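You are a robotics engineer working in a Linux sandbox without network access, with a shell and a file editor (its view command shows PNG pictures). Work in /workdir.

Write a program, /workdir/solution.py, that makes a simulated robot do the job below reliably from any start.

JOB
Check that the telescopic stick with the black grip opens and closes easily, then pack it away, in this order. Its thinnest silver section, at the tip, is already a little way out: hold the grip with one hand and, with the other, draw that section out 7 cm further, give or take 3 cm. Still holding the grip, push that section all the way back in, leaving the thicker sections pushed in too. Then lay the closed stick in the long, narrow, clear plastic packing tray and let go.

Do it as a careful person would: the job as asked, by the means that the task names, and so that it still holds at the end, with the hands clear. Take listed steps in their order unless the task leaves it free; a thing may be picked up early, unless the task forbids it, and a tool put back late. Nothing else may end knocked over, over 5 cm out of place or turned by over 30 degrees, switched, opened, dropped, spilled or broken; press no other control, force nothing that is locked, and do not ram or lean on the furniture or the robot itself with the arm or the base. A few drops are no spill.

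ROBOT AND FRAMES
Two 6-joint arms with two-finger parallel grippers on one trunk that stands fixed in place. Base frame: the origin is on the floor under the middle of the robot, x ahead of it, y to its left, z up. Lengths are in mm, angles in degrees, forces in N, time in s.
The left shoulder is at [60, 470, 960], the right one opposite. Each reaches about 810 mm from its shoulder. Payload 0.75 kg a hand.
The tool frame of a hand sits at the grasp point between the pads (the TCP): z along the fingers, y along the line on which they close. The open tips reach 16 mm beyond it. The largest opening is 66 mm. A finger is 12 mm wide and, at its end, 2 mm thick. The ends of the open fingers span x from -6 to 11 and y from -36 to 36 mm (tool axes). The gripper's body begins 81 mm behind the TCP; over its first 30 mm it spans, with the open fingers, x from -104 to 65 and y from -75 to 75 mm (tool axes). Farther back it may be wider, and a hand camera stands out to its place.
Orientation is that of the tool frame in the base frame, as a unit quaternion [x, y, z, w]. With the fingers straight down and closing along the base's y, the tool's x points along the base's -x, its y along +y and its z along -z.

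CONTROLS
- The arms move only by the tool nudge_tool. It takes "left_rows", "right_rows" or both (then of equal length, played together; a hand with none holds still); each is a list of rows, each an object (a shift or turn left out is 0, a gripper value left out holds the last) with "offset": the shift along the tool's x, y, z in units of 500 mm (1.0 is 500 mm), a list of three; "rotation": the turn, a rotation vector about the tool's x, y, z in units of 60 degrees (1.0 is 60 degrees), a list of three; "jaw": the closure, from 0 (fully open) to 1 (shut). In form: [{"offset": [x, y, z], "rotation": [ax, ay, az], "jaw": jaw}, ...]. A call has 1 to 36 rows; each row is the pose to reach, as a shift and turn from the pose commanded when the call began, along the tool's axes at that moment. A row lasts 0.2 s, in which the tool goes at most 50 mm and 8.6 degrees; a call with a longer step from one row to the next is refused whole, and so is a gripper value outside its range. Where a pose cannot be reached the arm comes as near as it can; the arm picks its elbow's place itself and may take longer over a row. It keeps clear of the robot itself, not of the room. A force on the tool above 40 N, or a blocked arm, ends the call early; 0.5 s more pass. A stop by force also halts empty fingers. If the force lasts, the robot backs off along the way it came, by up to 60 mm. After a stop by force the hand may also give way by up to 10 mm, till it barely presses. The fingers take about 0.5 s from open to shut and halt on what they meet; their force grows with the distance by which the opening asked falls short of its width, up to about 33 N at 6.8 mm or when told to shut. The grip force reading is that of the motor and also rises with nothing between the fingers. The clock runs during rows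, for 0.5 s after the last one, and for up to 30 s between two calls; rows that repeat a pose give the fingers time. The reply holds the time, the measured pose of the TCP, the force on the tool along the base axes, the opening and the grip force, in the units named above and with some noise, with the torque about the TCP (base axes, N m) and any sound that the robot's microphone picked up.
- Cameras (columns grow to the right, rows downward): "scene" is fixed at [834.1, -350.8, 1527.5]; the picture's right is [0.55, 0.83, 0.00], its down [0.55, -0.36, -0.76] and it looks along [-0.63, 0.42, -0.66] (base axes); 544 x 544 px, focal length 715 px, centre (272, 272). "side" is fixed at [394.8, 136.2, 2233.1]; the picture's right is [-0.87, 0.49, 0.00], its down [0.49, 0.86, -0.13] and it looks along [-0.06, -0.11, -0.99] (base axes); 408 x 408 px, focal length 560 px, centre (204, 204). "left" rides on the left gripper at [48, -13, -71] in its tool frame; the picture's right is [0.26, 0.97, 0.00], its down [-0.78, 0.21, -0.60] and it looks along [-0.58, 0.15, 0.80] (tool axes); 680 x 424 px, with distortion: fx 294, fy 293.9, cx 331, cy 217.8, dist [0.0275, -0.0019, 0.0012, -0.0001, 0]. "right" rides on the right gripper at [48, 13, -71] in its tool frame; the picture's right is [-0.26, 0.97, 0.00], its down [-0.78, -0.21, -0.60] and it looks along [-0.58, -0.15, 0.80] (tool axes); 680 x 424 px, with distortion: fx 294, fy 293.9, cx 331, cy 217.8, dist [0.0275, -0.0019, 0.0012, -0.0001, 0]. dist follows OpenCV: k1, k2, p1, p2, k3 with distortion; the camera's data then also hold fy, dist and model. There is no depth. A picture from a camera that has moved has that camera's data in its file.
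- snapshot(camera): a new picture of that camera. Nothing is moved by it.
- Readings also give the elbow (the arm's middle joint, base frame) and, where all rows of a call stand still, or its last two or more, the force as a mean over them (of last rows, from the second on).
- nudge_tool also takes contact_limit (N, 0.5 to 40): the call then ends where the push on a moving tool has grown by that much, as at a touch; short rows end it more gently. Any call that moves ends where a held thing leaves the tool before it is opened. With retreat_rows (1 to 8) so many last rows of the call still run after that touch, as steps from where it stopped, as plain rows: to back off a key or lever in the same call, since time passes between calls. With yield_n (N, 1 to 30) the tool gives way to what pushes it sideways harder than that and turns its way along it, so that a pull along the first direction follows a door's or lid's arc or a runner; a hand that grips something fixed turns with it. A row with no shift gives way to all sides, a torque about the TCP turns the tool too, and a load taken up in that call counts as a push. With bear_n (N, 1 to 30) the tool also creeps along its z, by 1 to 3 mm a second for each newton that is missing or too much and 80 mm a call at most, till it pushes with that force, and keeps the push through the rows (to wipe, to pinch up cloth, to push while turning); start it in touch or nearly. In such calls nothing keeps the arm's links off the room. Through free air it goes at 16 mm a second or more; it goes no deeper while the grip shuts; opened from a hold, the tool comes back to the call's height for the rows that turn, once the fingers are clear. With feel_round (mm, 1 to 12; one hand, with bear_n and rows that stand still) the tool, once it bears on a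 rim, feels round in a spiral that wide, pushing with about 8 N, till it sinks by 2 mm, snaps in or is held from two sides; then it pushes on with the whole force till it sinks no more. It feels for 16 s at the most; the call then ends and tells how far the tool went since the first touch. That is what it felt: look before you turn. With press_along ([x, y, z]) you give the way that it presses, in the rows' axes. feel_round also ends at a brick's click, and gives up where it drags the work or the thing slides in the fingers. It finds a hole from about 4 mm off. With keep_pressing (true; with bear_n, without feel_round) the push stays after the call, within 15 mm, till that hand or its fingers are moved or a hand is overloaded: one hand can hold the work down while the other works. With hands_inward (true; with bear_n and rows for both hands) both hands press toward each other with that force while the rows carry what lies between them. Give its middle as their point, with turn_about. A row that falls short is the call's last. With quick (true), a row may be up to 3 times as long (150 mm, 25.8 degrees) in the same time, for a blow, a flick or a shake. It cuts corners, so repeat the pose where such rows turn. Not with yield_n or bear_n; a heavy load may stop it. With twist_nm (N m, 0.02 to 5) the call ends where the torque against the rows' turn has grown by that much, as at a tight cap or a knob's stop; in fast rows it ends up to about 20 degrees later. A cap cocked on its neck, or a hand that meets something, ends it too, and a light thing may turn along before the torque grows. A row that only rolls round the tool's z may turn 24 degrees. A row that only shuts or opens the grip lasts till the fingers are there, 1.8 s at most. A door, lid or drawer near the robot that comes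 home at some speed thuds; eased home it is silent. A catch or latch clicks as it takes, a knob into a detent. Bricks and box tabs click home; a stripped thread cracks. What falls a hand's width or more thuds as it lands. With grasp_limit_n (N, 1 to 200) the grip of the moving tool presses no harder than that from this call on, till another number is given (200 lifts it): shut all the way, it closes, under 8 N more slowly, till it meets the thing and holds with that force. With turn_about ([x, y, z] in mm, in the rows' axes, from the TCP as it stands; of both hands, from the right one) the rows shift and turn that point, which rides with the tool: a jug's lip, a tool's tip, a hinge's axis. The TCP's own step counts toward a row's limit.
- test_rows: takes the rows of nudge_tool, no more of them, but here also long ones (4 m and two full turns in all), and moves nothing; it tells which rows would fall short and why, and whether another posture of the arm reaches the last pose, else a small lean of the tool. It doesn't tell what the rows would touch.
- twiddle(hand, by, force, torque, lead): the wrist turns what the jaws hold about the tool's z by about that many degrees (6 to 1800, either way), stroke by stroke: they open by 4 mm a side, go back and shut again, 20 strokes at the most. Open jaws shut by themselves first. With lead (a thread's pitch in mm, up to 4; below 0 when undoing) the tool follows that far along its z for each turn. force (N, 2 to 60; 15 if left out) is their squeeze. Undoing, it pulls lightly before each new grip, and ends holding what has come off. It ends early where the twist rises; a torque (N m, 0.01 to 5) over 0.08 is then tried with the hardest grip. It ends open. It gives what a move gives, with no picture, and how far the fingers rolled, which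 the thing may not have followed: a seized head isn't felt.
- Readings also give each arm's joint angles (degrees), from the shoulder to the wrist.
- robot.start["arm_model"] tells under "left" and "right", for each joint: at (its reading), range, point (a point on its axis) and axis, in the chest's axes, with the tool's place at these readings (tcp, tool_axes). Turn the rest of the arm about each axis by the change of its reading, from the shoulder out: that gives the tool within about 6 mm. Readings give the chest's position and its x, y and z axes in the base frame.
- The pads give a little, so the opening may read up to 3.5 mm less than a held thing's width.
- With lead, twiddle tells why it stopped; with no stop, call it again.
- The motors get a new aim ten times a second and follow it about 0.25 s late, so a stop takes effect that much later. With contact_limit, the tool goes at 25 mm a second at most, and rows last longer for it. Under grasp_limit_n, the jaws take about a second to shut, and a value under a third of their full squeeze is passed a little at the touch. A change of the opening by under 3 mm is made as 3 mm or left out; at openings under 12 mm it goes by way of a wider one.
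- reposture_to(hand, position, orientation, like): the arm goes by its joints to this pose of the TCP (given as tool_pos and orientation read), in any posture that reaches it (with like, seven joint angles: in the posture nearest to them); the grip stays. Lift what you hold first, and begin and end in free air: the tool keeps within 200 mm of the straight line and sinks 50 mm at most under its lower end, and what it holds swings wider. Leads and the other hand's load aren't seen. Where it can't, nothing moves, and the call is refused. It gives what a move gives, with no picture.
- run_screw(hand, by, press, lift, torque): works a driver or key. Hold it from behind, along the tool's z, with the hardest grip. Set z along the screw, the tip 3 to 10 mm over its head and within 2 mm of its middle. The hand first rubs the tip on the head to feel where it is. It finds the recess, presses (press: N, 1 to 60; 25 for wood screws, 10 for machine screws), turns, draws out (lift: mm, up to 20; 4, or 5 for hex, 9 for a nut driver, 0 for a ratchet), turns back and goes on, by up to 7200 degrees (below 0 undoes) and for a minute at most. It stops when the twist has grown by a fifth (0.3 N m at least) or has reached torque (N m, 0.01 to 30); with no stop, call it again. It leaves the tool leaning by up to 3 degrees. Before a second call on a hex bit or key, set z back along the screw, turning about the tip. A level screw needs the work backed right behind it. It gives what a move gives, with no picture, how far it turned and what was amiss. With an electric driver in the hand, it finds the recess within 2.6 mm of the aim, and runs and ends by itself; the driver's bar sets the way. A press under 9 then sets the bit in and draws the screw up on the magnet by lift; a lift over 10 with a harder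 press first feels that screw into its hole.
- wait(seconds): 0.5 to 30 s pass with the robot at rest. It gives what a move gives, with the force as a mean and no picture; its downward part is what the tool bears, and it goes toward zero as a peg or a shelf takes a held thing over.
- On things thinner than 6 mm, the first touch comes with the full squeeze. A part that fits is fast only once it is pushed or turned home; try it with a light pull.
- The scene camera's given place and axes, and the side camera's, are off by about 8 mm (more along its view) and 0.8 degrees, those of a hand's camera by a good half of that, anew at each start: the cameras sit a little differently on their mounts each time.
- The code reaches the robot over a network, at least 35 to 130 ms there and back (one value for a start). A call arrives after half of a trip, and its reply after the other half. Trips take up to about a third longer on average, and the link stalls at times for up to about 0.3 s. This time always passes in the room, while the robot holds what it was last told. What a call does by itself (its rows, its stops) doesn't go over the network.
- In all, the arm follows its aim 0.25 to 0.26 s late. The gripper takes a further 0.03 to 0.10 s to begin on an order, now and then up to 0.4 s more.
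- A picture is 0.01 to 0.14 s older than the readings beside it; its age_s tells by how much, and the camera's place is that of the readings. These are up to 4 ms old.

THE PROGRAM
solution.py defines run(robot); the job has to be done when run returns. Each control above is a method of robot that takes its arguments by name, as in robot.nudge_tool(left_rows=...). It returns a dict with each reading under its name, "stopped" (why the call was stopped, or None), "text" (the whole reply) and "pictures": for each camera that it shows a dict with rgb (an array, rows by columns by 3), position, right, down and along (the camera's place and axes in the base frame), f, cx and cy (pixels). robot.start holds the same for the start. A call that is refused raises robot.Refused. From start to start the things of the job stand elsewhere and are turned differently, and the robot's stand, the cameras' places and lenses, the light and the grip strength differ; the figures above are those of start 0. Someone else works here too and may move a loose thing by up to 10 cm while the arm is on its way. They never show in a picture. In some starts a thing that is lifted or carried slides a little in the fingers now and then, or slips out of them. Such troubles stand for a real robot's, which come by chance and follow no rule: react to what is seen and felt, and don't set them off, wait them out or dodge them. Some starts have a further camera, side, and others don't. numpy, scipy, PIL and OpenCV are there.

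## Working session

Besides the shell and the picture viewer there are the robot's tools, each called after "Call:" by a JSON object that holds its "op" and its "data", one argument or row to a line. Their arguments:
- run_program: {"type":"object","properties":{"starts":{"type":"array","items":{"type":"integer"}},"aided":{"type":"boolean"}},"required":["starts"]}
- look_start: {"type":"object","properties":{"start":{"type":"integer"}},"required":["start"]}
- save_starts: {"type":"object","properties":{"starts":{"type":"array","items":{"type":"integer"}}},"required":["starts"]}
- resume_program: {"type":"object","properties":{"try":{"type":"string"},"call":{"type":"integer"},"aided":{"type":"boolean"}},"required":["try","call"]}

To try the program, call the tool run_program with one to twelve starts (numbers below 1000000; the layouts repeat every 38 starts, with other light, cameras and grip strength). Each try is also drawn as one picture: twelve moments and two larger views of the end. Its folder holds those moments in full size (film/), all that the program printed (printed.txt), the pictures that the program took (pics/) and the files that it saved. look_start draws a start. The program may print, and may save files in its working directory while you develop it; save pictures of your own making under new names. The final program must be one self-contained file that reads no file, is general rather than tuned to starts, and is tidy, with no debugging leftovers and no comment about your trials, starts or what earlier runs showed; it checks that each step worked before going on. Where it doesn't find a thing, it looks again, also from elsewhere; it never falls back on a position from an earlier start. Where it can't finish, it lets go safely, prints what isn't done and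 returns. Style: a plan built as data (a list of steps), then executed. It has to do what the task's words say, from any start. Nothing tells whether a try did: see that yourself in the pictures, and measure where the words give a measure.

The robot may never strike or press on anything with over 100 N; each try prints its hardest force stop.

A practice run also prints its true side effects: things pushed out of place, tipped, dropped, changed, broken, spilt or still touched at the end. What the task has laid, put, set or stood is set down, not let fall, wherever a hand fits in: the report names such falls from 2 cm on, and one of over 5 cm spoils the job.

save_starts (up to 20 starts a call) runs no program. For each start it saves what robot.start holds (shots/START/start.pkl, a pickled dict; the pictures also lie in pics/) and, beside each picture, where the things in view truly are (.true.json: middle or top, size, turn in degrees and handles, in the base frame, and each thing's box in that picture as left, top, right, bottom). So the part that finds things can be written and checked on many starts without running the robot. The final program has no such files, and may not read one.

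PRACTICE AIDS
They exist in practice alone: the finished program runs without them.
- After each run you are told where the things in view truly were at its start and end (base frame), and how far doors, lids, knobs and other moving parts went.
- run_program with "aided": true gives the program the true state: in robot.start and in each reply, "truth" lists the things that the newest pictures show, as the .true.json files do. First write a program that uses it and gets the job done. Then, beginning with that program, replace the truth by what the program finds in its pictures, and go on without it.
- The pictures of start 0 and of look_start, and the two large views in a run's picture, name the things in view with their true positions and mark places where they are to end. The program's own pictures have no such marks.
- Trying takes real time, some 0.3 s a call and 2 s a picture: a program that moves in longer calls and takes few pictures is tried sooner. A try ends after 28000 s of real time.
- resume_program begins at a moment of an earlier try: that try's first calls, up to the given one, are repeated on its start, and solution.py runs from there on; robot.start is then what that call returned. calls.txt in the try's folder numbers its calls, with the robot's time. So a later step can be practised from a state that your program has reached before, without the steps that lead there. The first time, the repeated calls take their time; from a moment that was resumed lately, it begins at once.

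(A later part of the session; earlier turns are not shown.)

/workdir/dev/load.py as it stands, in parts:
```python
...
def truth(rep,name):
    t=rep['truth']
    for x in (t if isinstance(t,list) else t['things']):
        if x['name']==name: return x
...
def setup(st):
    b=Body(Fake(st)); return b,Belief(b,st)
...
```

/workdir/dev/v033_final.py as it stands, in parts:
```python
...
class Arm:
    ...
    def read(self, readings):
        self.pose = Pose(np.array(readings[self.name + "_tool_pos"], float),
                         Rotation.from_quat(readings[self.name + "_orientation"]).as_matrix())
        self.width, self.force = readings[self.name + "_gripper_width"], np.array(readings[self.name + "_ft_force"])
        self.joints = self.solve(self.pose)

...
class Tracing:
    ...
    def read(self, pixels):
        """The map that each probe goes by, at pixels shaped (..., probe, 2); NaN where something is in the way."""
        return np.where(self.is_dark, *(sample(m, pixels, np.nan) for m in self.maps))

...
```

```bash
cd /workdir; python3 - <<'E'
import pickle,numpy as np,sys
exec(open('dev/load.py').read())
log=pickle.load(open('runs/034_start5052/log.pkl','rb'))
for i in range(120,149):
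    n,k,r=log[i]
    if n=='snapshot' or 'left_rows' not in k: continue
    s=truth(r,'telescopic stick'); t=truth(r,'clear packing tray')
    j=np.array(r['left_joint angles'])[[0,1,3,4,5,6]]
    print(i,r['time_s'],len(k['left_rows']),np.array(r['left_tool_pos']),j,'F',np.array(r['left_ft_force']),s and s['centre'],t and t['centre'],'STOP' if r['stopped'] else '')
    if i in(132,133,136,137,138,139): print('     rows',[tuple(np.round(np.array(x['offset'])*500,1).tolist()) for x in k['left_rows']])
print(log[136][2]['text'][:700])
b,bel=setup(log[0][2])
E
grep "== find" runs/034_start5052/dbg.txt; grep -n "move left" runs/034_start5052/dbg.txt | cut -c1-130
```

```text
121 149.8 9 [593.   64.6 982.2] [ 30.3  48.7  37.3  27.2  63.2 -57.9] F [ 24.  -12.7   4.1] [598.0, 31.0, 970.0] [602.0, 15.0, 937.0] 
132 173.6 4 [594.2  65.6 965.5] [ 30.1  48.6  40.6  28.2  60.5 -59.9] F [ 25.9 -14.1   2.4] [599.0, 32.0, 953.0] [602.0, 15.0, 937.0] 
     rows [(16.4, -1.4, 17.3), (21.1, -1.4, 22.4), (21.1, -1.4, 22.4), (9.0, 0.2, 10.3)]
133 175.2 5 [593.2  64.  971.7] [ 30.3  48.6  39.6  27.7  61.2 -59.6] F [ 7.4 -4.1 -0.1] [598.0, 30.0, 959.0] [602.0, 15.0, 937.0] 
     rows [(-5.3, 0.6, -5.3), (-5.3, 0.6, -5.3), (5.2, -2.3, 9.6), (5.2, -2.3, 9.6), (-2.4, 0.6, -1.3)]
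134 176.5 3 [595.4  65.1 972. ] [ 30.1  48.5  39.7  28.   60.8 -59.4] F [-24.9  13.3  -7.4] [601.0, 31.0, 960.0] [602.0, 15.0, 937.0] 
135 177.7 3 [595.5  63.6 965. ] [ 30.3  49.4  39.2  27.7  60.9 -59.4] F [-14.3   8.6  -6.7] [601.0, 30.0, 953.0] [602.0, 15.0, 937.0] 
136 179.1 5 [594.1  63.3 961.7] [ 30.3  49.4  39.7  28.   60.8 -59.8] F [13.5 -7.8  3.7] [599.0, 30.0, 949.0] [602.0, 15.0, 937.0] STOP
     rows [(-10.8, 0.4, -15.1), (-10.8, 0.4, -15.1), (0.9, 0.2, -2.7), (0.9, 0.2, -2.7), (-1.1, -0.3, -3.2)]
137 180.3 3 [594.8  65.8 962.9] [ 30.1  49.4  39.5  27.8  61.3 -59.9] F [-3.3  1.7 -4. ] [600.0, 32.0, 950.0] [601.0, 15.0, 937.0] 
     rows [(-11.1, 5.8, -18.3), (-11.1, 5.8, -18.3), (-3.8, 2.3, -5.9)]
138 181.7 5 [592.2  66.5 961.7] [ 30.2  49.3  39.6  27.3  62.  -59.4] F [-26.   15.3  -6.5] [597.0, 33.0, 949.0] [601.0, 16.0, 937.0] STOP
     rows [(-10.7, 0.8, -14.7), (-10.7, 0.8, -14.7), (-3.7, -1.7, -1.4), (-3.7, -1.7, -1.4), (-4.1, 0.3, -3.3)]
139 183.4 5 [593.4  64.8 964.4] [ 30.2  49.   40.   28.   61.1 -60. ] F [-3.8  1.9 -3.3] [598.0, 31.0, 952.0] [600.0, 16.0, 937.0] 
     rows [(-11.3, 0.5, -16.6), (-11.3, 0.5, -16.6), (-4.7, 1.3, -3.5), (-4.7, 1.3, -3.5), (-5.9, 2.3, -4.9)]
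140 184.6 3 [596.3  64.9 966.4] [ 30.2  49.   39.7  27.6  60.5 -59.4] F [ 21.8 -11.5   3.5] [602.0, 31.0, 954.0] [600.0, 16.0, 937.0] 
141 186.0 3 [593.9  64.7 965. ] [ 30.2  49.   39.9  28.   61.  -59.6] F [ 0.7 -0.1 -3.7] [599.0, 31.0, 953.0] [600.0, 16.0, 937.0] 
142 187.7 5 [595.   64.9 967.2] [ 30.2  49.   39.6  27.6  60.9 -59.4] F [ 22.4 -12.2   2.9] [600.0, 31.0, 955.0] [600.0, 16.0, 937.0] 
147 190.6 2 [594.9  64.  968. ] [ 30.2  48.9  39.7  27.9  60.8 -59.4] F [ 23.6 -12.6   4. ] [602.0, 32.0, 945.0] [600.0, 16.0, 937.0] 
148 192.4 5 [585.9  82.2 996. ] [ 29.1  42.6  46.2  28.7  60.6 -61.3] F [-12.8   7.6  -5.8] [602.0, 32.0, 945.0] [600.0, 16.0, 937.0] 
time_s: 179.1
left_tool_pos: [594.1, 63.3, 961.7]
left_orientation: [0.62, 0.705, -0.163, 0.303]
left_ft_force: [13.5, -7.8, 3.7]
left_wrist_torque: [0.14, 0.31, -0.11]
left_gripper_width: 19.7
left_grasp_force: 33.5
left_joint angles: [30.3, 49.4, 0.0, 39.7, 28.0, 60.8, -59.8]
left_elbow: [290.0, 336.1, 1110.0]
right_tool_pos: [598.8, -180.7, 1004.9]
right_orientation: [-0.511, 0.827, 0.142, 0.188]
right_ft_force: [19.1, 7.8, 8.1]
right_wrist_torque: [-0.18, 0.39, 0.13]
right_gripper_width: 43.8
right_grasp_force: 0.1
right_joint angles: [22.0, 43.2, 0.0, 38.3, 19.8, 79.8, -41.9]
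right_elbow: [291.0, -377.0, 1138.0]
left joints allow a turn about the tool's z of: [110.0, -230.0]
chest posit
== find #6 t15.8 cal[] play [0.3 1.8 0.5 0.3 0.2 0.3] [0.2 1.8 0.5 0.4 0.3 0.2]
39:   #44 move left [471.   47.  983.6] miss[ 0.5 -2.3 -4.6] 0.5deg n1 F[ 6.6 -4.   2.2] elbow1191
44:   #48 move left [470.9  46.7 983.6] miss[-1.1  1.  -2.7] 0.5deg n1 F[-17.3  12.8  -8.1] elbow1195
49:   #52 move left [471.   46.6 968.6] miss[-0.2  0.5 -2.2] 0.1deg n1 F[ 16.7 -11.7   5.7] elbow1195
54:   #57 move left [470.9  46.7 948.6] miss[-0.5 -0.  -2.1] 0.4deg n2 F[-1.7  1.5 -3.3] elbow1193
62:   #62 move left [470.4  45.5 974.4] miss[ 0.9  0.4 -4.8] 0.5deg n1 F[ 0.5 -0.1 -2.6] elbow1193
67:   #66 move left [471.5  46.6 974.3] miss[ 1.7  0.8 -4.7] 0.4deg n1 F[11.4 -7.4 -1.2] elbow1195
72:   #71 move left [473.1  47.1 974.3] miss[-1.2  1.5  1.9] 0.2deg n2 F[-17.1  12.2  -9.3] elbow1196
78:   #75 move left [486.7  19.1 974.3] miss[-0.3 -0.6  2.1] 0.3deg n1 F[-20.6  14.8  -8.8] elbow1187
109:   #102 move left [487.   16.3 974.7] miss[-0.3  0.3 -3.2] 0.3deg n2 F[ 3.3 -3.  -3.9] elbow1190
129:   #121 move left [597.3  62.8 976.2] miss[-2.2  0.7  1.3] 0.6deg n1 F[ 24.  -12.7   4.1] elbow1159
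140:   #142 move left [597.3  63.3 963.2] miss[ 0.4  0.2 -0.9] 0.3deg n11 F[ 22.4 -12.2   2.9] elbow1158
```

```bash
cd /workdir; cat dev/leadfit.py; echo ------; cat dev/misses.py; echo -----; python3 dev/summ.py 021 025 034 | cut -c1-200
```

```text
exec(open('/workdir/dev/load.py').read())
np.set_printoptions(precision=3,suppress=True,linewidth=200)
def jac(arm,q):
    P=arm.tool(q); J=np.zeros((6,6))
    for k in range(6):
        Q=arm.tool(q+1e-3*np.eye(6)[k]); J[:3,k]=(Q.p-P.p)/1000/np.radians(1e-3); J[3:,k]=turn_of(Q.R@P.R.T)/1e-3
    return J
D=[]
for d in sys.argv[1:]:
  log=pickle.load(open(d+'/log.pkl','rb')); B,bel=setup(log[0][-1])
  for h in ('left','right'):
    arm=getattr(B,h); cmd=arm.pose
    for i,e in enumerate(log):
        n,k,r=e
        if h+'_tool_pos' not in r: continue
        q0=arm.joints; arm.read(r); rows=k.get(h+'_rows')
        if r.get('stopped') or 'out of reach' in r.get('text',''): break
        if rows: cmd=cmd@Pose(np.array(rows[-1].get('offset',[0,0,0]))*500.,turn(np.array(rows[-1].get('rotation',[0,0,0]))*60.))
        if i and arm.width>25: D.append((d,h,arm.joints,arm.solve(cmd)-arm.joints,jac(arm,arm.joints),np.r_[r[h+'_ft_force'],r[h+'_wrist_torque']],arm.joints-q0))
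print(len(D))
def tau(J,w,lam): return np.linalg.solve(J,(J@J.T+lam**2*np.eye(6))@w)
for lam in (0,0.01,0.02,0.03,0.04,0.05):
    T=np.array([tau(x[4],x[5],lam) for x in D]); L=np.array([x[3] for x in D]); Q=np.array([x[2] for x in D]); s=f'{lam}'
    grp=sorted({x[:2] for x in D}); G=np.array([[x[:2]==g for g in grp] for x in D],float)
    for j in range(6):
        A=np.c_[T[:,j],np.sin(np.radians(Q[:,1])),G]; c=np.linalg.lstsq(A,L[:,j],rcond=None)[0]
        s+=f' | k{c[0]:.2f} g{c[1]:.2f} rms{np.std(A@c-L[:,j]):.2f}/{np.std(L[:,j]):.2f}'
    print(s)
pickle.dump(D,open('/tmp/D.pkl','wb'))
------
import sys,re,numpy as np
rows=[]
for run in sys.argv[1:]:
    for l in open(run+'/dbg.txt'):
        m=re.search(r'move (\w+) \[(.*?)\] miss\[(.*?)\] ([\d.]+)deg n(\d+)',l)
        if m: rows.append((m[1]=='left',*np.array(m[3].split(),float),float(m[4]),int(m[5])))
a=np.array(rows); np.set_printoptions(precision=1,suppress=True)
for left in (1,0):
    b=a[a[:,0]==left]; print('left' if left else 'right',len(b),'n hist',np.bincount(b[:,5].astype(int))[1:])
    c=b[b[:,5]>=5]; print('  n>=5 |miss|',np.sort(np.linalg.norm(c[:,1:4],axis=1)))
-----
021_start10 side F22.8 l60p-10 r90p20 l-28p24 r196p16 r264p16 rel along-1.0 across-0.4 drop10 maxmiss5 [left, right] stops 0
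021_start19 side F32.7 r118p20 l-28p32 r196p16 r265p16 rel along1.0 across-0.4 drop8 maxmiss4 [left, right] stops 1
021_start2 side F20.7 l-28p0 r196p32 r268p32 r60p32 rel along1.0 across0.4 drop11 maxmiss5 [left, right] stops 0
021_start22 side F32.9 l90p-10 r90p32 r118p32 l-12p32 r196p16 r264p16 rel along1.7 across-1.1 drop9 maxmiss7 [left, right] stops 0
     Setback while trying to take the black grip in the left hand: things lie otherwise than was planned for.
021_start26 side F27.2 l0p0 r118p32 l-28p32 r196p16 r264p16 rel along0.1 across-2.2 drop12 maxmiss6 [left, right] stops 1
021_start33 side F33.1 l90p0 r118p32 l-28p32 r196p16 r265p16 rel along1.9 across-0.9 drop12 maxmiss6 [left, right] stops 0
021_start41 side F32.9 r90p20 r60p32 l-12p8 r196p32 r268p32 rel along1.1 across1.7 drop11 maxmiss5 [left, right] stops 0
     Setback while trying to take the black grip in the left hand: things lie otherwise than was planned for.
021_start456028 side F29.1 r60p32 l-28p0 r196p32 r270p32 rel along1.9 across0.4 drop11 maxmiss4 [left, right] stops 1
021_start53 side F20.9 r90p20 l-28p24 r196p16 r268p16 rel along0.7 across-1.0 drop11 maxmiss5 [left, right] stops 0
021_start56 side F32.7 r118p32 l-28p32 r196p16 r265p16 rel along-0.0 across-0.1 drop12 maxmiss5 [left, right] stops 0
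025_start3030 side F33.1 r90p20 r60p32 l-28p0 r197p32 r280p32 rel along0.8 across1.3 drop11 maxmiss5 [left, right] stops 0
     Setback while trying to take the black grip in the left hand: things lie otherwise than was planned for.
025_start3032 side F27.5 r90p20 l-12p32 r196p16 r265p16 rel along0.0 across1.6 drop13 maxmiss5 [left, right] stops 1
025_start3075 side F21.2 r118p32 l0p0 l-28p0 r196p32 r267p32 r266p32 rel along0.7 across0.7 drop9 maxmiss7 [left, right] stops 0
     Setback while trying to take the black grip in the left hand: things lie otherwise than was planned for.
034_start5017 side F33.2 r90p32 l-28p32 r196p16 r265p16 rel along-0.1 across-0.2 drop11 maxmiss5 [left, right] stops 0
034_start5052 side F33.2 r32p32 l-28p32 r196p16 r264p16 rel along2.1 across1.6 drop10 maxmiss5 [left, right] stops 4
```

```bash
cd /workdir && ls && ls dev && cp dev/v033_final.py solution.py && cmp dev/v033_final.py solution.py && grep -n "Spy\|pickle\|open(" solution.py; wc solution.py; python3 dev/lint.py; cat dev/build.sh
```

```text
__pycache__
dev
dump.py
dump2.py
pics
runs
shots
solution.py
src
start0
afterslide.py
build.sh
calib.py
calls.py
caltest.py
caltest2.py
casepic.py
cases.py
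cmds.py
crop.py
drop.py
e1.py
e2.py
e20.py
e21.py
e21w.py
e3.py
e4.py
e5.py
e6.py
endmargin.py
farside.py
farside2.py
findtest.py
hook.py
kin.py
lag.py
layouts.pkl
leadfit.py
lib0.py
lint.py
load.py
misses.py
mkdrop.py
mont.py
noside.py
pics.py
plans.py
reachmap.py
regress.py
resid.py
sub.py
summ.py
t1.py
t2.py
t3.py
t4.py
t5.py
t6.py
t7.py
trace.py
traytest.py
upd.py
v015_dev.py
v022_final.py
v024_final.py
v031_final.py
v033_final.py
 1342  7998 67258 solution.py
never loaded [('run', 1328)]
unused in tray_outline 358 ['eye', 'out']
max line 139 over 130: 8
[]
37 # ---------------------------------------------------------------- arms
43 # degrees per N m
261 # ---------------------------------------------------------------- pictures and shapes
268 # The stick, in mm from the middle of its thickest section toward the tip: (from, to, radius there, radius here).
275 # The tray, in mm from the middle of its foot.
279 # A finger's outline in tool axes, y counted from its pad: front edge, the two corners of its end, back edge.
391 # ---------------------------------------------------------------- fitting shapes to pictures
462 # an edge seen end-on counts for little
522 # these hardly show in the shade or through a wall
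563 # ---------------------------------------------------------------- what is known of the scene
777 # ---------------------------------------------------------------- choosing holds and places
783 # a microphone hangs over the left shoulder: that arm works stretched, with its elbow low
844 # ---- at the tray
891 # ---- between the table's edge and the tray
951 # ---------------------------------------------------------------- the job
954 # a right hand beside the upright wall panel first turns inward at the waist
957 # A left hand beyond the microphone folds back, turns round behind it and creeps past it.
980 # ---- looking
1007 # ---- moving
1052 # ---- handling the stick
1190 # ---- what is still to do
1207 # ---- the steps
#!/bin/bash
# usage: dev/build.sh [extra files]   (no extras = final program)
cd /workdir
cat src/*.py "$@" > solution.py && python3 -m py_compile solution.py && wc -l solution.py
```

```bash
cd /workdir && wc -l src/* && cat src/f_job.py
```

```text
   36 src/a_head.py
  222 src/b_arms.py
  130 src/c_sight.py
  386 src/d_belief.py
  174 src/e_planner.py
  394 src/f_job.py
 1342 total


# ---------------------------------------------------------------- the job

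RIGHT_READY = (20, 0, 92, 19, 81, -72)
PAST_WALL = 35.0        # a right hand beside the upright wall panel first turns inward at the waist
LEFT_READY, LEFT_ASIDE = (57, 38, 42, 0, 92, -33), (85, 38, 42, 0, 92, -5)
FOLDED = (-54, 166, -80, 92, 0)
# A left hand beyond the microphone folds back, turns round behind it and creeps past it.
BEHIND_MICROPHONE = [(-70, -30, 120, 0, 95, -20), (-75, -45, 145, -60, 85, 0), (-75, *FOLDED), (112, *FOLDED),
                     *[(112, lean, 120 - 1.8 * lean, -80, 92, 0) for lean in (-12, -9, -6, -3, 10)],
                     (80, 28, 66, -75, 88, 0), (58, 36, 45, -35, 85, -10)]
LOOKOUTS = [(LEFT_ASIDE, RIGHT_READY), (LEFT_ASIDE, (42, 15, 68, 0, 90, -48)), ((57, 38, 42, 0, 92, 95), (20, 15, 68, 0, 90, -50))]
HALF_OPEN = 44.0
SHUT = 1.8


class Job:
    def __init__(self, robot):
        self.robot, self.body = robot, Body(robot)
        self.left, self.right = self.body.arms
        self.belief = Belief(self.body, robot.start)
        self.stick, self.tray = self.belief.stick, self.belief.tray
        self.planner = Planner(self.body, self.belief)
        self.fixed_cameras = [name for name in ("scene", "side") if name in robot.start["pictures"]]
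        right_way = [(max(self.right.joints[0], PAST_WALL), *self.right.joints[1:]), RIGHT_READY]
        left_way = BEHIND_MICROPHONE * bool(self.left.joints[0] < 0) + [LEFT_READY]
        self.way_in = [(self.right, posture) for posture in right_way] + [(self.left, posture) for posture in left_way]
        self.first_out = self.hold = self.cap_pitch = None
        self.drawn = self.pushed = False

    # ---- looking

    def pictures(self, *arms):
        self.belief.allow_for_travel()
        names = [arm.name for arm in arms] + self.fixed_cameras
        views = [View(name, self.robot.snapshot(camera=name)["pictures"][name]) for name in names]
        for view in views[:len(arms)]:
            self.belief.observe_fingers(view)
        return views

    def look(self, *arms):
        """Look with the fixed cameras and those of some hands; gives the good matches of the stick and of the tray."""
        views = self.pictures(*arms)
        return self.belief.update(views, self.stick), self.belief.update(views, self.tray)

    def stick_place(self):
        return self.belief.place(self.stick)

    def off_place(self, place):
        """How far the closed stick's ends are from where they would be at a place: along, across and in height."""
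        ends = np.outer([STICK_REAR, STICK_FRONT], X)
        return np.abs((self.stick_place().carry(ends) - place.carry(ends)) @ turn(Z * yaw_of(place.R[:, 0]))).max(0)

    def hand_for(self, place):
        """Where the hand that holds the stick has to be for the stick to be at a place."""
        return place @ self.stick_place().inverse() @ self.belief.hand(self.stick.holder)

    # ---- moving

    def insist(self, arm, motion):
        """Make a motion, going on after a stop or two."""
        for _ in range(3):
            stopped = motion()
            self.check_hold()
            if not stopped:
                return
        raise Trouble(f"the {arm.name} arm did not get there ({stopped})")

    def check_hold(self):
        """If the stick has slipped out of its hold, open that hand; the other may still have the cap, and lays it down."""
        if self.stick.holder and self.stick.holder.width < 10:
            other = self.body.other(self.stick.holder)
            self.let_go()
            if other.width < 20:
                self.belief.expect_out(self.belief.out(), 30)
                self.body.glide(other, other.pose.shifted((TABLE_TOP + FINGERTIP + 5 - self.belief.hand(other).p[2]) * Z), step=10)
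                self.body.jaws(other, HALF_OPEN)
            raise Trouble("the stick slipped out of the fingers")

    def move(self, arm, pose, within=1.5, step=28.0):
        """Take a hand along a line to where it truly is to be."""
        self.insist(arm, lambda: self.body.settle(arm, self.belief.reading_for(arm, pose), within, step))

    def jaws(self, arm, opening):
        self.insist(arm, lambda: self.body.jaws(arm, opening))

    def rise(self, arm):
        """Lift an empty hand until its fingertips are clear above the stick."""
        hand = self.belief.hand(arm)
        near = self.stick.anchor is not None and np.linalg.norm(self.stick_place().inverse().carry(hand.p)[1:]) < 50
        missing = (self.stick_place().p[2] if near else TABLE_TOP + GRIP[2]) + 42 - hand.p[2]
        if missing > 8:
            self.move(arm, hand.shifted(missing * Z), within=7)

    def travel(self, arm, posture):
        if np.abs(arm.joints - posture).max() > 3.5:
            self.rise(arm)
            self.insist(arm, lambda: self.body.swing(arm, np.array(posture, float)))

    def clear_away(self, arm):
        self.travel(arm, LEFT_ASIDE if arm is self.left else RIGHT_READY)

    # ---- handling the stick

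    def reach(self, hold):
        """Bring an open hand down around the stick, looking and correcting on the way."""
        arm, anchor, heights = hold.arm, self.stick.anchor, (0,)
        planned_cost = self.planner.pick_cost(hold, self.stick_place())
        fitted, opening = self.planner.fitted(hold, self.stick_place())
        if arm.width < opening - 4 or self.belief.hand(arm).gap(fitted.on(self.stick_place()))[0] > 25:
            self.travel(arm, self.belief.joints_for(arm, hold.on(self.stick_place()).shifted(HOVER * Z)))
            heights = HOVER, 20, 0
        for height in heights:
            wanted = HALF_OPEN if height == HOVER else opening
            if abs(arm.width - wanted) > 4:
                self.jaws(arm, wanted)
            tolerance = 2.2 + height / 10 * opening / HALF_OPEN
            for _ in range(5):
                self.move(arm, fitted.on(self.stick_place()).shifted(height * Z), within=0.8 * tolerance)
                seen, _ = self.look(arm)
                if arm.name not in seen:
                    raise Trouble(f"the {arm.name} hand does not see the stick")
                if self.stick.anchor is not anchor or self.planner.pick_cost(hold, self.stick_place()) > planned_cost + 12:
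                    raise Trouble("things lie otherwise than was planned for")
                fitted, opening = self.planner.fitted(hold, self.stick_place())
                hand, goal = self.belief.hand(arm), fitted.on(self.stick_place()).shifted(height * Z)
                distance = off_by(hand, goal)
                if distance < tolerance and hand.gap(goal)[1] < tolerance + 0.5:
                    break
            if distance > 2.5 * tolerance:
                raise Trouble(f"the {arm.name} hand stays {distance:.0f} mm off the stick")
        return opening

    def close_on(self, hold):
        opening = self.reach(hold)
        self.jaws(hold.arm, 0)
        if not -4 < hold.arm.width - 2 * radius_at(hold.station) < 1.3:
            self.jaws(hold.arm, opening)
            self.rise(hold.arm)
            raise Trouble(f"the {hold.arm.name} hand did not get hold of the stick")

    def take(self, hold):
        """Grasp the lying stick, which the pads then centre and align."""
        self.clear_away(self.body.other(hold.arm))
        self.close_on(hold)
        held = self.belief.hand(hold.arm).inverse() @ self.stick_place()
        along, across = unit(held.R[:, 0] * [1, 0, 1]), np.sign(held.R[1, 1]) * Y
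        anchor = Pose(held.carry(hold.station * X) * [1, 0, 1], np.column_stack([along, across, np.cross(along, across)]))
        self.belief.put(self.stick, anchor, hold.station, [2, 0.4, 1.5, 0.6, 1.0, 0.5], hold.arm)
        self.hold = hold

    def let_go(self, opening=HALF_OPEN):
        arm = self.stick.holder
        self.belief.lay(self.stick, self.stick_place(), (4, 4, 1.5, 0.5))
        self.hold, self.drawn = None, self.pushed
        self.jaws(arm, opening)

    def lift(self):
        """Raise the held stick, and see that it hangs level and high enough to pass over the tray."""
        for _ in range(3):
            here = self.stick_place()
            place = lying(*here.p[:2], yaw_of(here.R[:, 0]), CARRY_HEIGHT)
            place = rolled(place, turn_of(place.R.T @ here.R)[0])
            if self.off_place(place)[2] < 6:
                return
            self.move(self.hold.arm, self.hand_for(place), within=4, step=14)
            self.look(self.hold.arm)
        if self.off_place(place)[2] > 9:
            raise Trouble("the stick droops in the fingers")

    def carry(self, place, height):
        self.move(self.hold.arm, self.hand_for(place.shifted((height - place.p[2]) * Z)), within=4, step=18)

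    def set_down(self, place):
        arm, here = self.hold.arm, self.stick_place()
        if self.planner.in_the_way(here, place):
            self.lift()
        elif here.p[2] < place.p[2] + 3:
            self.move(arm, self.belief.hand(arm).shifted(6 * Z), within=4)
        self.carry(place, self.stick_place().p[2])
        self.move(arm, self.hand_for(place), within=3, step=10)
        self.let_go(self.planner.fitted(self.hold, place)[1])
        self.rise(arm)
        self.look(arm)

    def put_back(self, holds):
        """Lay the held stick on the bare table, where one of these holds can be taken."""
        arm, here = self.hold.arm, self.stick_place()
        self.clear_away(self.body.other(arm))
        place, cost = self.planner.work_place(
            holds, here, lambda place: self.planner.strain(arm, self.hand_for(place), self.hand_for(place).shifted(HOVER * Z)))
        if not np.isfinite(cost):
            raise Trouble("there is no place to lay the stick down")
        self.set_down(place)

    def fetch(self, holds_now):
        """Shift the stick, by either hand, until one of the best holds is easy; then take that."""
        if self.hold:
            self.put_back(holds_now())
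        for strokes in range(6):
            holds, here = holds_now(), self.stick_place()
            hold, extra = self.planner.direct_hold(holds, here)
            if extra < 8 or strokes == 5:
                break
            goal, cost = self.planner.work_place(holds, here, lambda place: 15 * self.planner.in_the_way(here, place))
            stroke = self.planner.stroke(here, goal) if np.isfinite(cost) else None
            if stroke is None or here.gap(stroke[1])[0] < 8:
                break
            self.take(stroke[0])
            self.set_down(stroke[1])
        if not np.isfinite(extra):
            raise Trouble("the stick cannot be brought within reach")
        self.take(hold)

    def slide_tip(self, goal, tolerance, press=0.0):
        """With the right hand on the cap, slide the tip section until it is seen to be `goal` mm out.

        The soft arms give, so the hand is sent beyond the goal; to `press` it home, that much farther and back.
        """
        give = 9.0
        for _ in range(4):
            if self.stick_place().carry((CAP_STATION + self.belief.out()) * X)[2] < CARRY_HEIGHT - 13:
                self.lift()
            self.close_on(Hold(self.right, CAP_STATION + self.belief.out(), self.cap_pitch, bite=11))
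            distance = goal - self.belief.out()
            way = -1 if press else np.sign(distance)
            for shift in [distance + way * (give + press)] + [press] * bool(press):
                hand = self.belief.hand(self.right).shifted(shift * self.stick_place().R[:, 0])
                self.body.glide(self.right, self.belief.reading_for(self.right, hand), step=7, straight=True)
            self.belief.expect_out(max(goal, 1.0), 3 + abs(distance) / 20)
            self.belief.loosen("stick", [2, 0, 0.5, 0.5, 1.5, 0])
            self.check_hold()
            kept_cap = self.right.width > CAP[2]
            self.jaws(self.right, HALF_OPEN)
            seen, _ = self.look(self.right, self.left)
            if any(match.found("cap") >= 4 for match in seen.values()) and abs(self.belief.out() - goal) < tolerance:
                return
            give = np.clip(give + kept_cap * way * (goal - self.belief.out()), 4, give + 12)
        raise Trouble(f"the tip section stays {self.belief.out():.0f} mm out instead of {goal:.0f} mm")

    # ---- what is still to do

    def untried(self):
        return not self.pushed or self.belief.out() > 2 * SHUT

    def unpacked(self):
        return self.hold is not None or np.any(self.off_place(self.planner.in_tray()) > (8, 11, 5))

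    def holds_grip(self):
        return self.hold is not None and self.hold in self.planner.grips()

    def hold_gets_to_tray(self):
        if self.hold is None or abs(self.hold.station - BALANCE) > 50:
            return False
        _, cost = self.planner.roll_in_tray(self.hold.arm, self.hand_for)
        return cost <= min(self.planner.carrying_holds().values()) + REGRASP_COST

    # ---- the steps

    def get_ready(self):
        while self.way_in:
            self.travel(*self.way_in[0])
            del self.way_in[0]
        for arm in self.body.arms:
            self.body.measure_play(arm)

    def find(self):
        for lookout in [None] + LOOKOUTS:
            for arm, posture in zip(self.body.arms, lookout or ()):
                if arm is not self.stick.holder:
                    self.travel(arm, posture)
            views = self.pictures(*self.body.arms) if lookout or self.stick.anchor is not None else self.pictures()
            stick_seen, tray_seen = (self.belief.update(views, thing) for thing in (self.stick, self.tray))
            if stick_seen and tray_seen:
                return
        if not stick_seen or self.tray.lost:
            raise Trouble(f"the {'tray' if stick_seen else 'stick'} is not to be seen")

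    def take_grip(self):
        self.fetch(self.planner.grips)

    def hold_out(self):
        self.lift()
        self.first_out = self.first_out or self.belief.out()
        (place, self.cap_pitch), cost = self.planner.presenting(self.hold, self.hand_for, self.stick_place(), self.first_out + DRAW)
        if not np.isfinite(cost):
            raise Trouble("the right hand cannot get to the tip")
        if np.any(self.off_place(place) > 7):
            self.rise(self.right)
            self.carry(place, CARRY_HEIGHT)
            self.look(self.left, self.right)

    def draw_tip(self):
        if self.belief.out() > self.first_out + 15:
            self.slide_tip(self.first_out, 10)
        self.slide_tip(self.first_out + DRAW, 12)
        self.drawn = True

    def push_tip(self):
        self.slide_tip(0.0, SHUT, press=16)
        self.pushed = self.belief.tip_home = True

    def take_for_tray(self):
        if not np.isfinite(min(self.planner.carrying_holds().values())):
            raise Trouble("the tray is out of reach")
        self.fetch(self.planner.carrying_holds)

    def pack(self):
        arm, other, anchor = self.hold.arm, self.body.other(self.hold.arm), self.tray.anchor
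        self.clear_away(other)
        self.lift()
        roll, cost = self.planner.roll_in_tray(arm, self.hand_for)
        if not np.isfinite(cost):
            raise Trouble("the tray is out of reach with this hold")
        self.carry(self.planner.release_place(roll), CARRY_HEIGHT + roll / 7)
        if (posture := self.planner.watching(other)) is not None:
            self.travel(other, posture)
        for higher, tolerance in ((10, (3.0, 3.5, 6.0)), (0, (2.5, 3.0, 4.0))):
            for moves in range(7):
                stick_seen, _ = self.look(arm, other)
                if not stick_seen or self.tray.lost or self.tray.anchor is not anchor:
                    raise Trouble("the tray or the stick is not where it was")
                place = self.planner.release_place(roll, higher)
                if np.all(self.off_place(place) / tolerance < 1 + moves / 10) or moves == 6:
                    break
                self.move(arm, self.hand_for(place), within=0.8 * tolerance[0], step=10)
        if np.any(self.off_place(place) > (4.5, 6, 7)):
            raise Trouble("the stick does not get in line with the tray")
        self.let_go(arm.width + 9)
        self.body.glide(arm, arm.pose @ Pose(-28 * Z, np.eye(3)), step=10, straight=True)
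        self.look(arm, other)

    def check(self):
        for arm in (self.right, self.left):
            self.clear_away(arm)
        self.belief.tip_home = False
        self.belief.expect_out(0.0, 1)
        self.find()
        self.belief.tip_home = not self.untried()
        if self.unpacked() or self.untried():
            raise Trouble("the stick does not lie closed in the tray")

    def leave_safely(self):
        """Lay down what is held, and take the hands away."""
        with suppress(Trouble, self.robot.Refused):
            if self.hold:
                self.put_back({self.hold: 0.0})
        with suppress(Trouble, self.robot.Refused):
            if self.hold:
                self.move(self.hold.arm, self.belief.hand(self.hold.arm).shifted((self.planner.in_tray(9).p - self.stick_place().p) * Z))
        if self.hold:
            self.let_go()
        for arm in () if self.way_in else (self.right, self.left):
            with suppress(Trouble, self.robot.Refused):
                self.clear_away(arm)


@dataclass
class Step:
    purpose: str
    action: callable
    needed: callable = lambda job: True


PLAN = [
    Step("bring both hands over the table", Job.get_ready, lambda job: job.way_in),
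    Step("find the stick and the tray", Job.find),
    Step("take the black grip in the left hand", Job.take_grip, lambda job: job.untried() and not job.holds_grip()),
    Step("hold the tip out to the right hand", Job.hold_out, Job.untried),
    Step("draw the tip section out by 7 cm", Job.draw_tip, lambda job: not job.drawn),
    Step("push the tip section all the way in", Job.push_tip, Job.untried),
    Step("take a hold that gets to the tray", Job.take_for_tray, lambda job: job.unpacked() and not job.hold_gets_to_tray()),
    Step("lay the stick in the tray", Job.pack, Job.unpacked),
    Step("clear the hands away and see that the stick lies in the tray", Job.check),
]
PASSES = 12


def run(robot):
    """Go through the plan; after a setback go through it again, leaving out what is done."""
    job, index = Job(robot), 0
    for _ in range(PASSES):
        try:
            for index, step in enumerate(PLAN):
                if step.needed(job):
                    step.action(job)
        except (Trouble, robot.Refused) as trouble:
            print(f"Setback while trying to {PLAN[index].purpose}: {trouble}.")
        else:
            print("The stick has been opened and closed, and lies in the tray.")
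            return
    job.leave_safely()
    print("Not done: " + "; ".join(step.purpose for step in PLAN[index:]) + ".")
```

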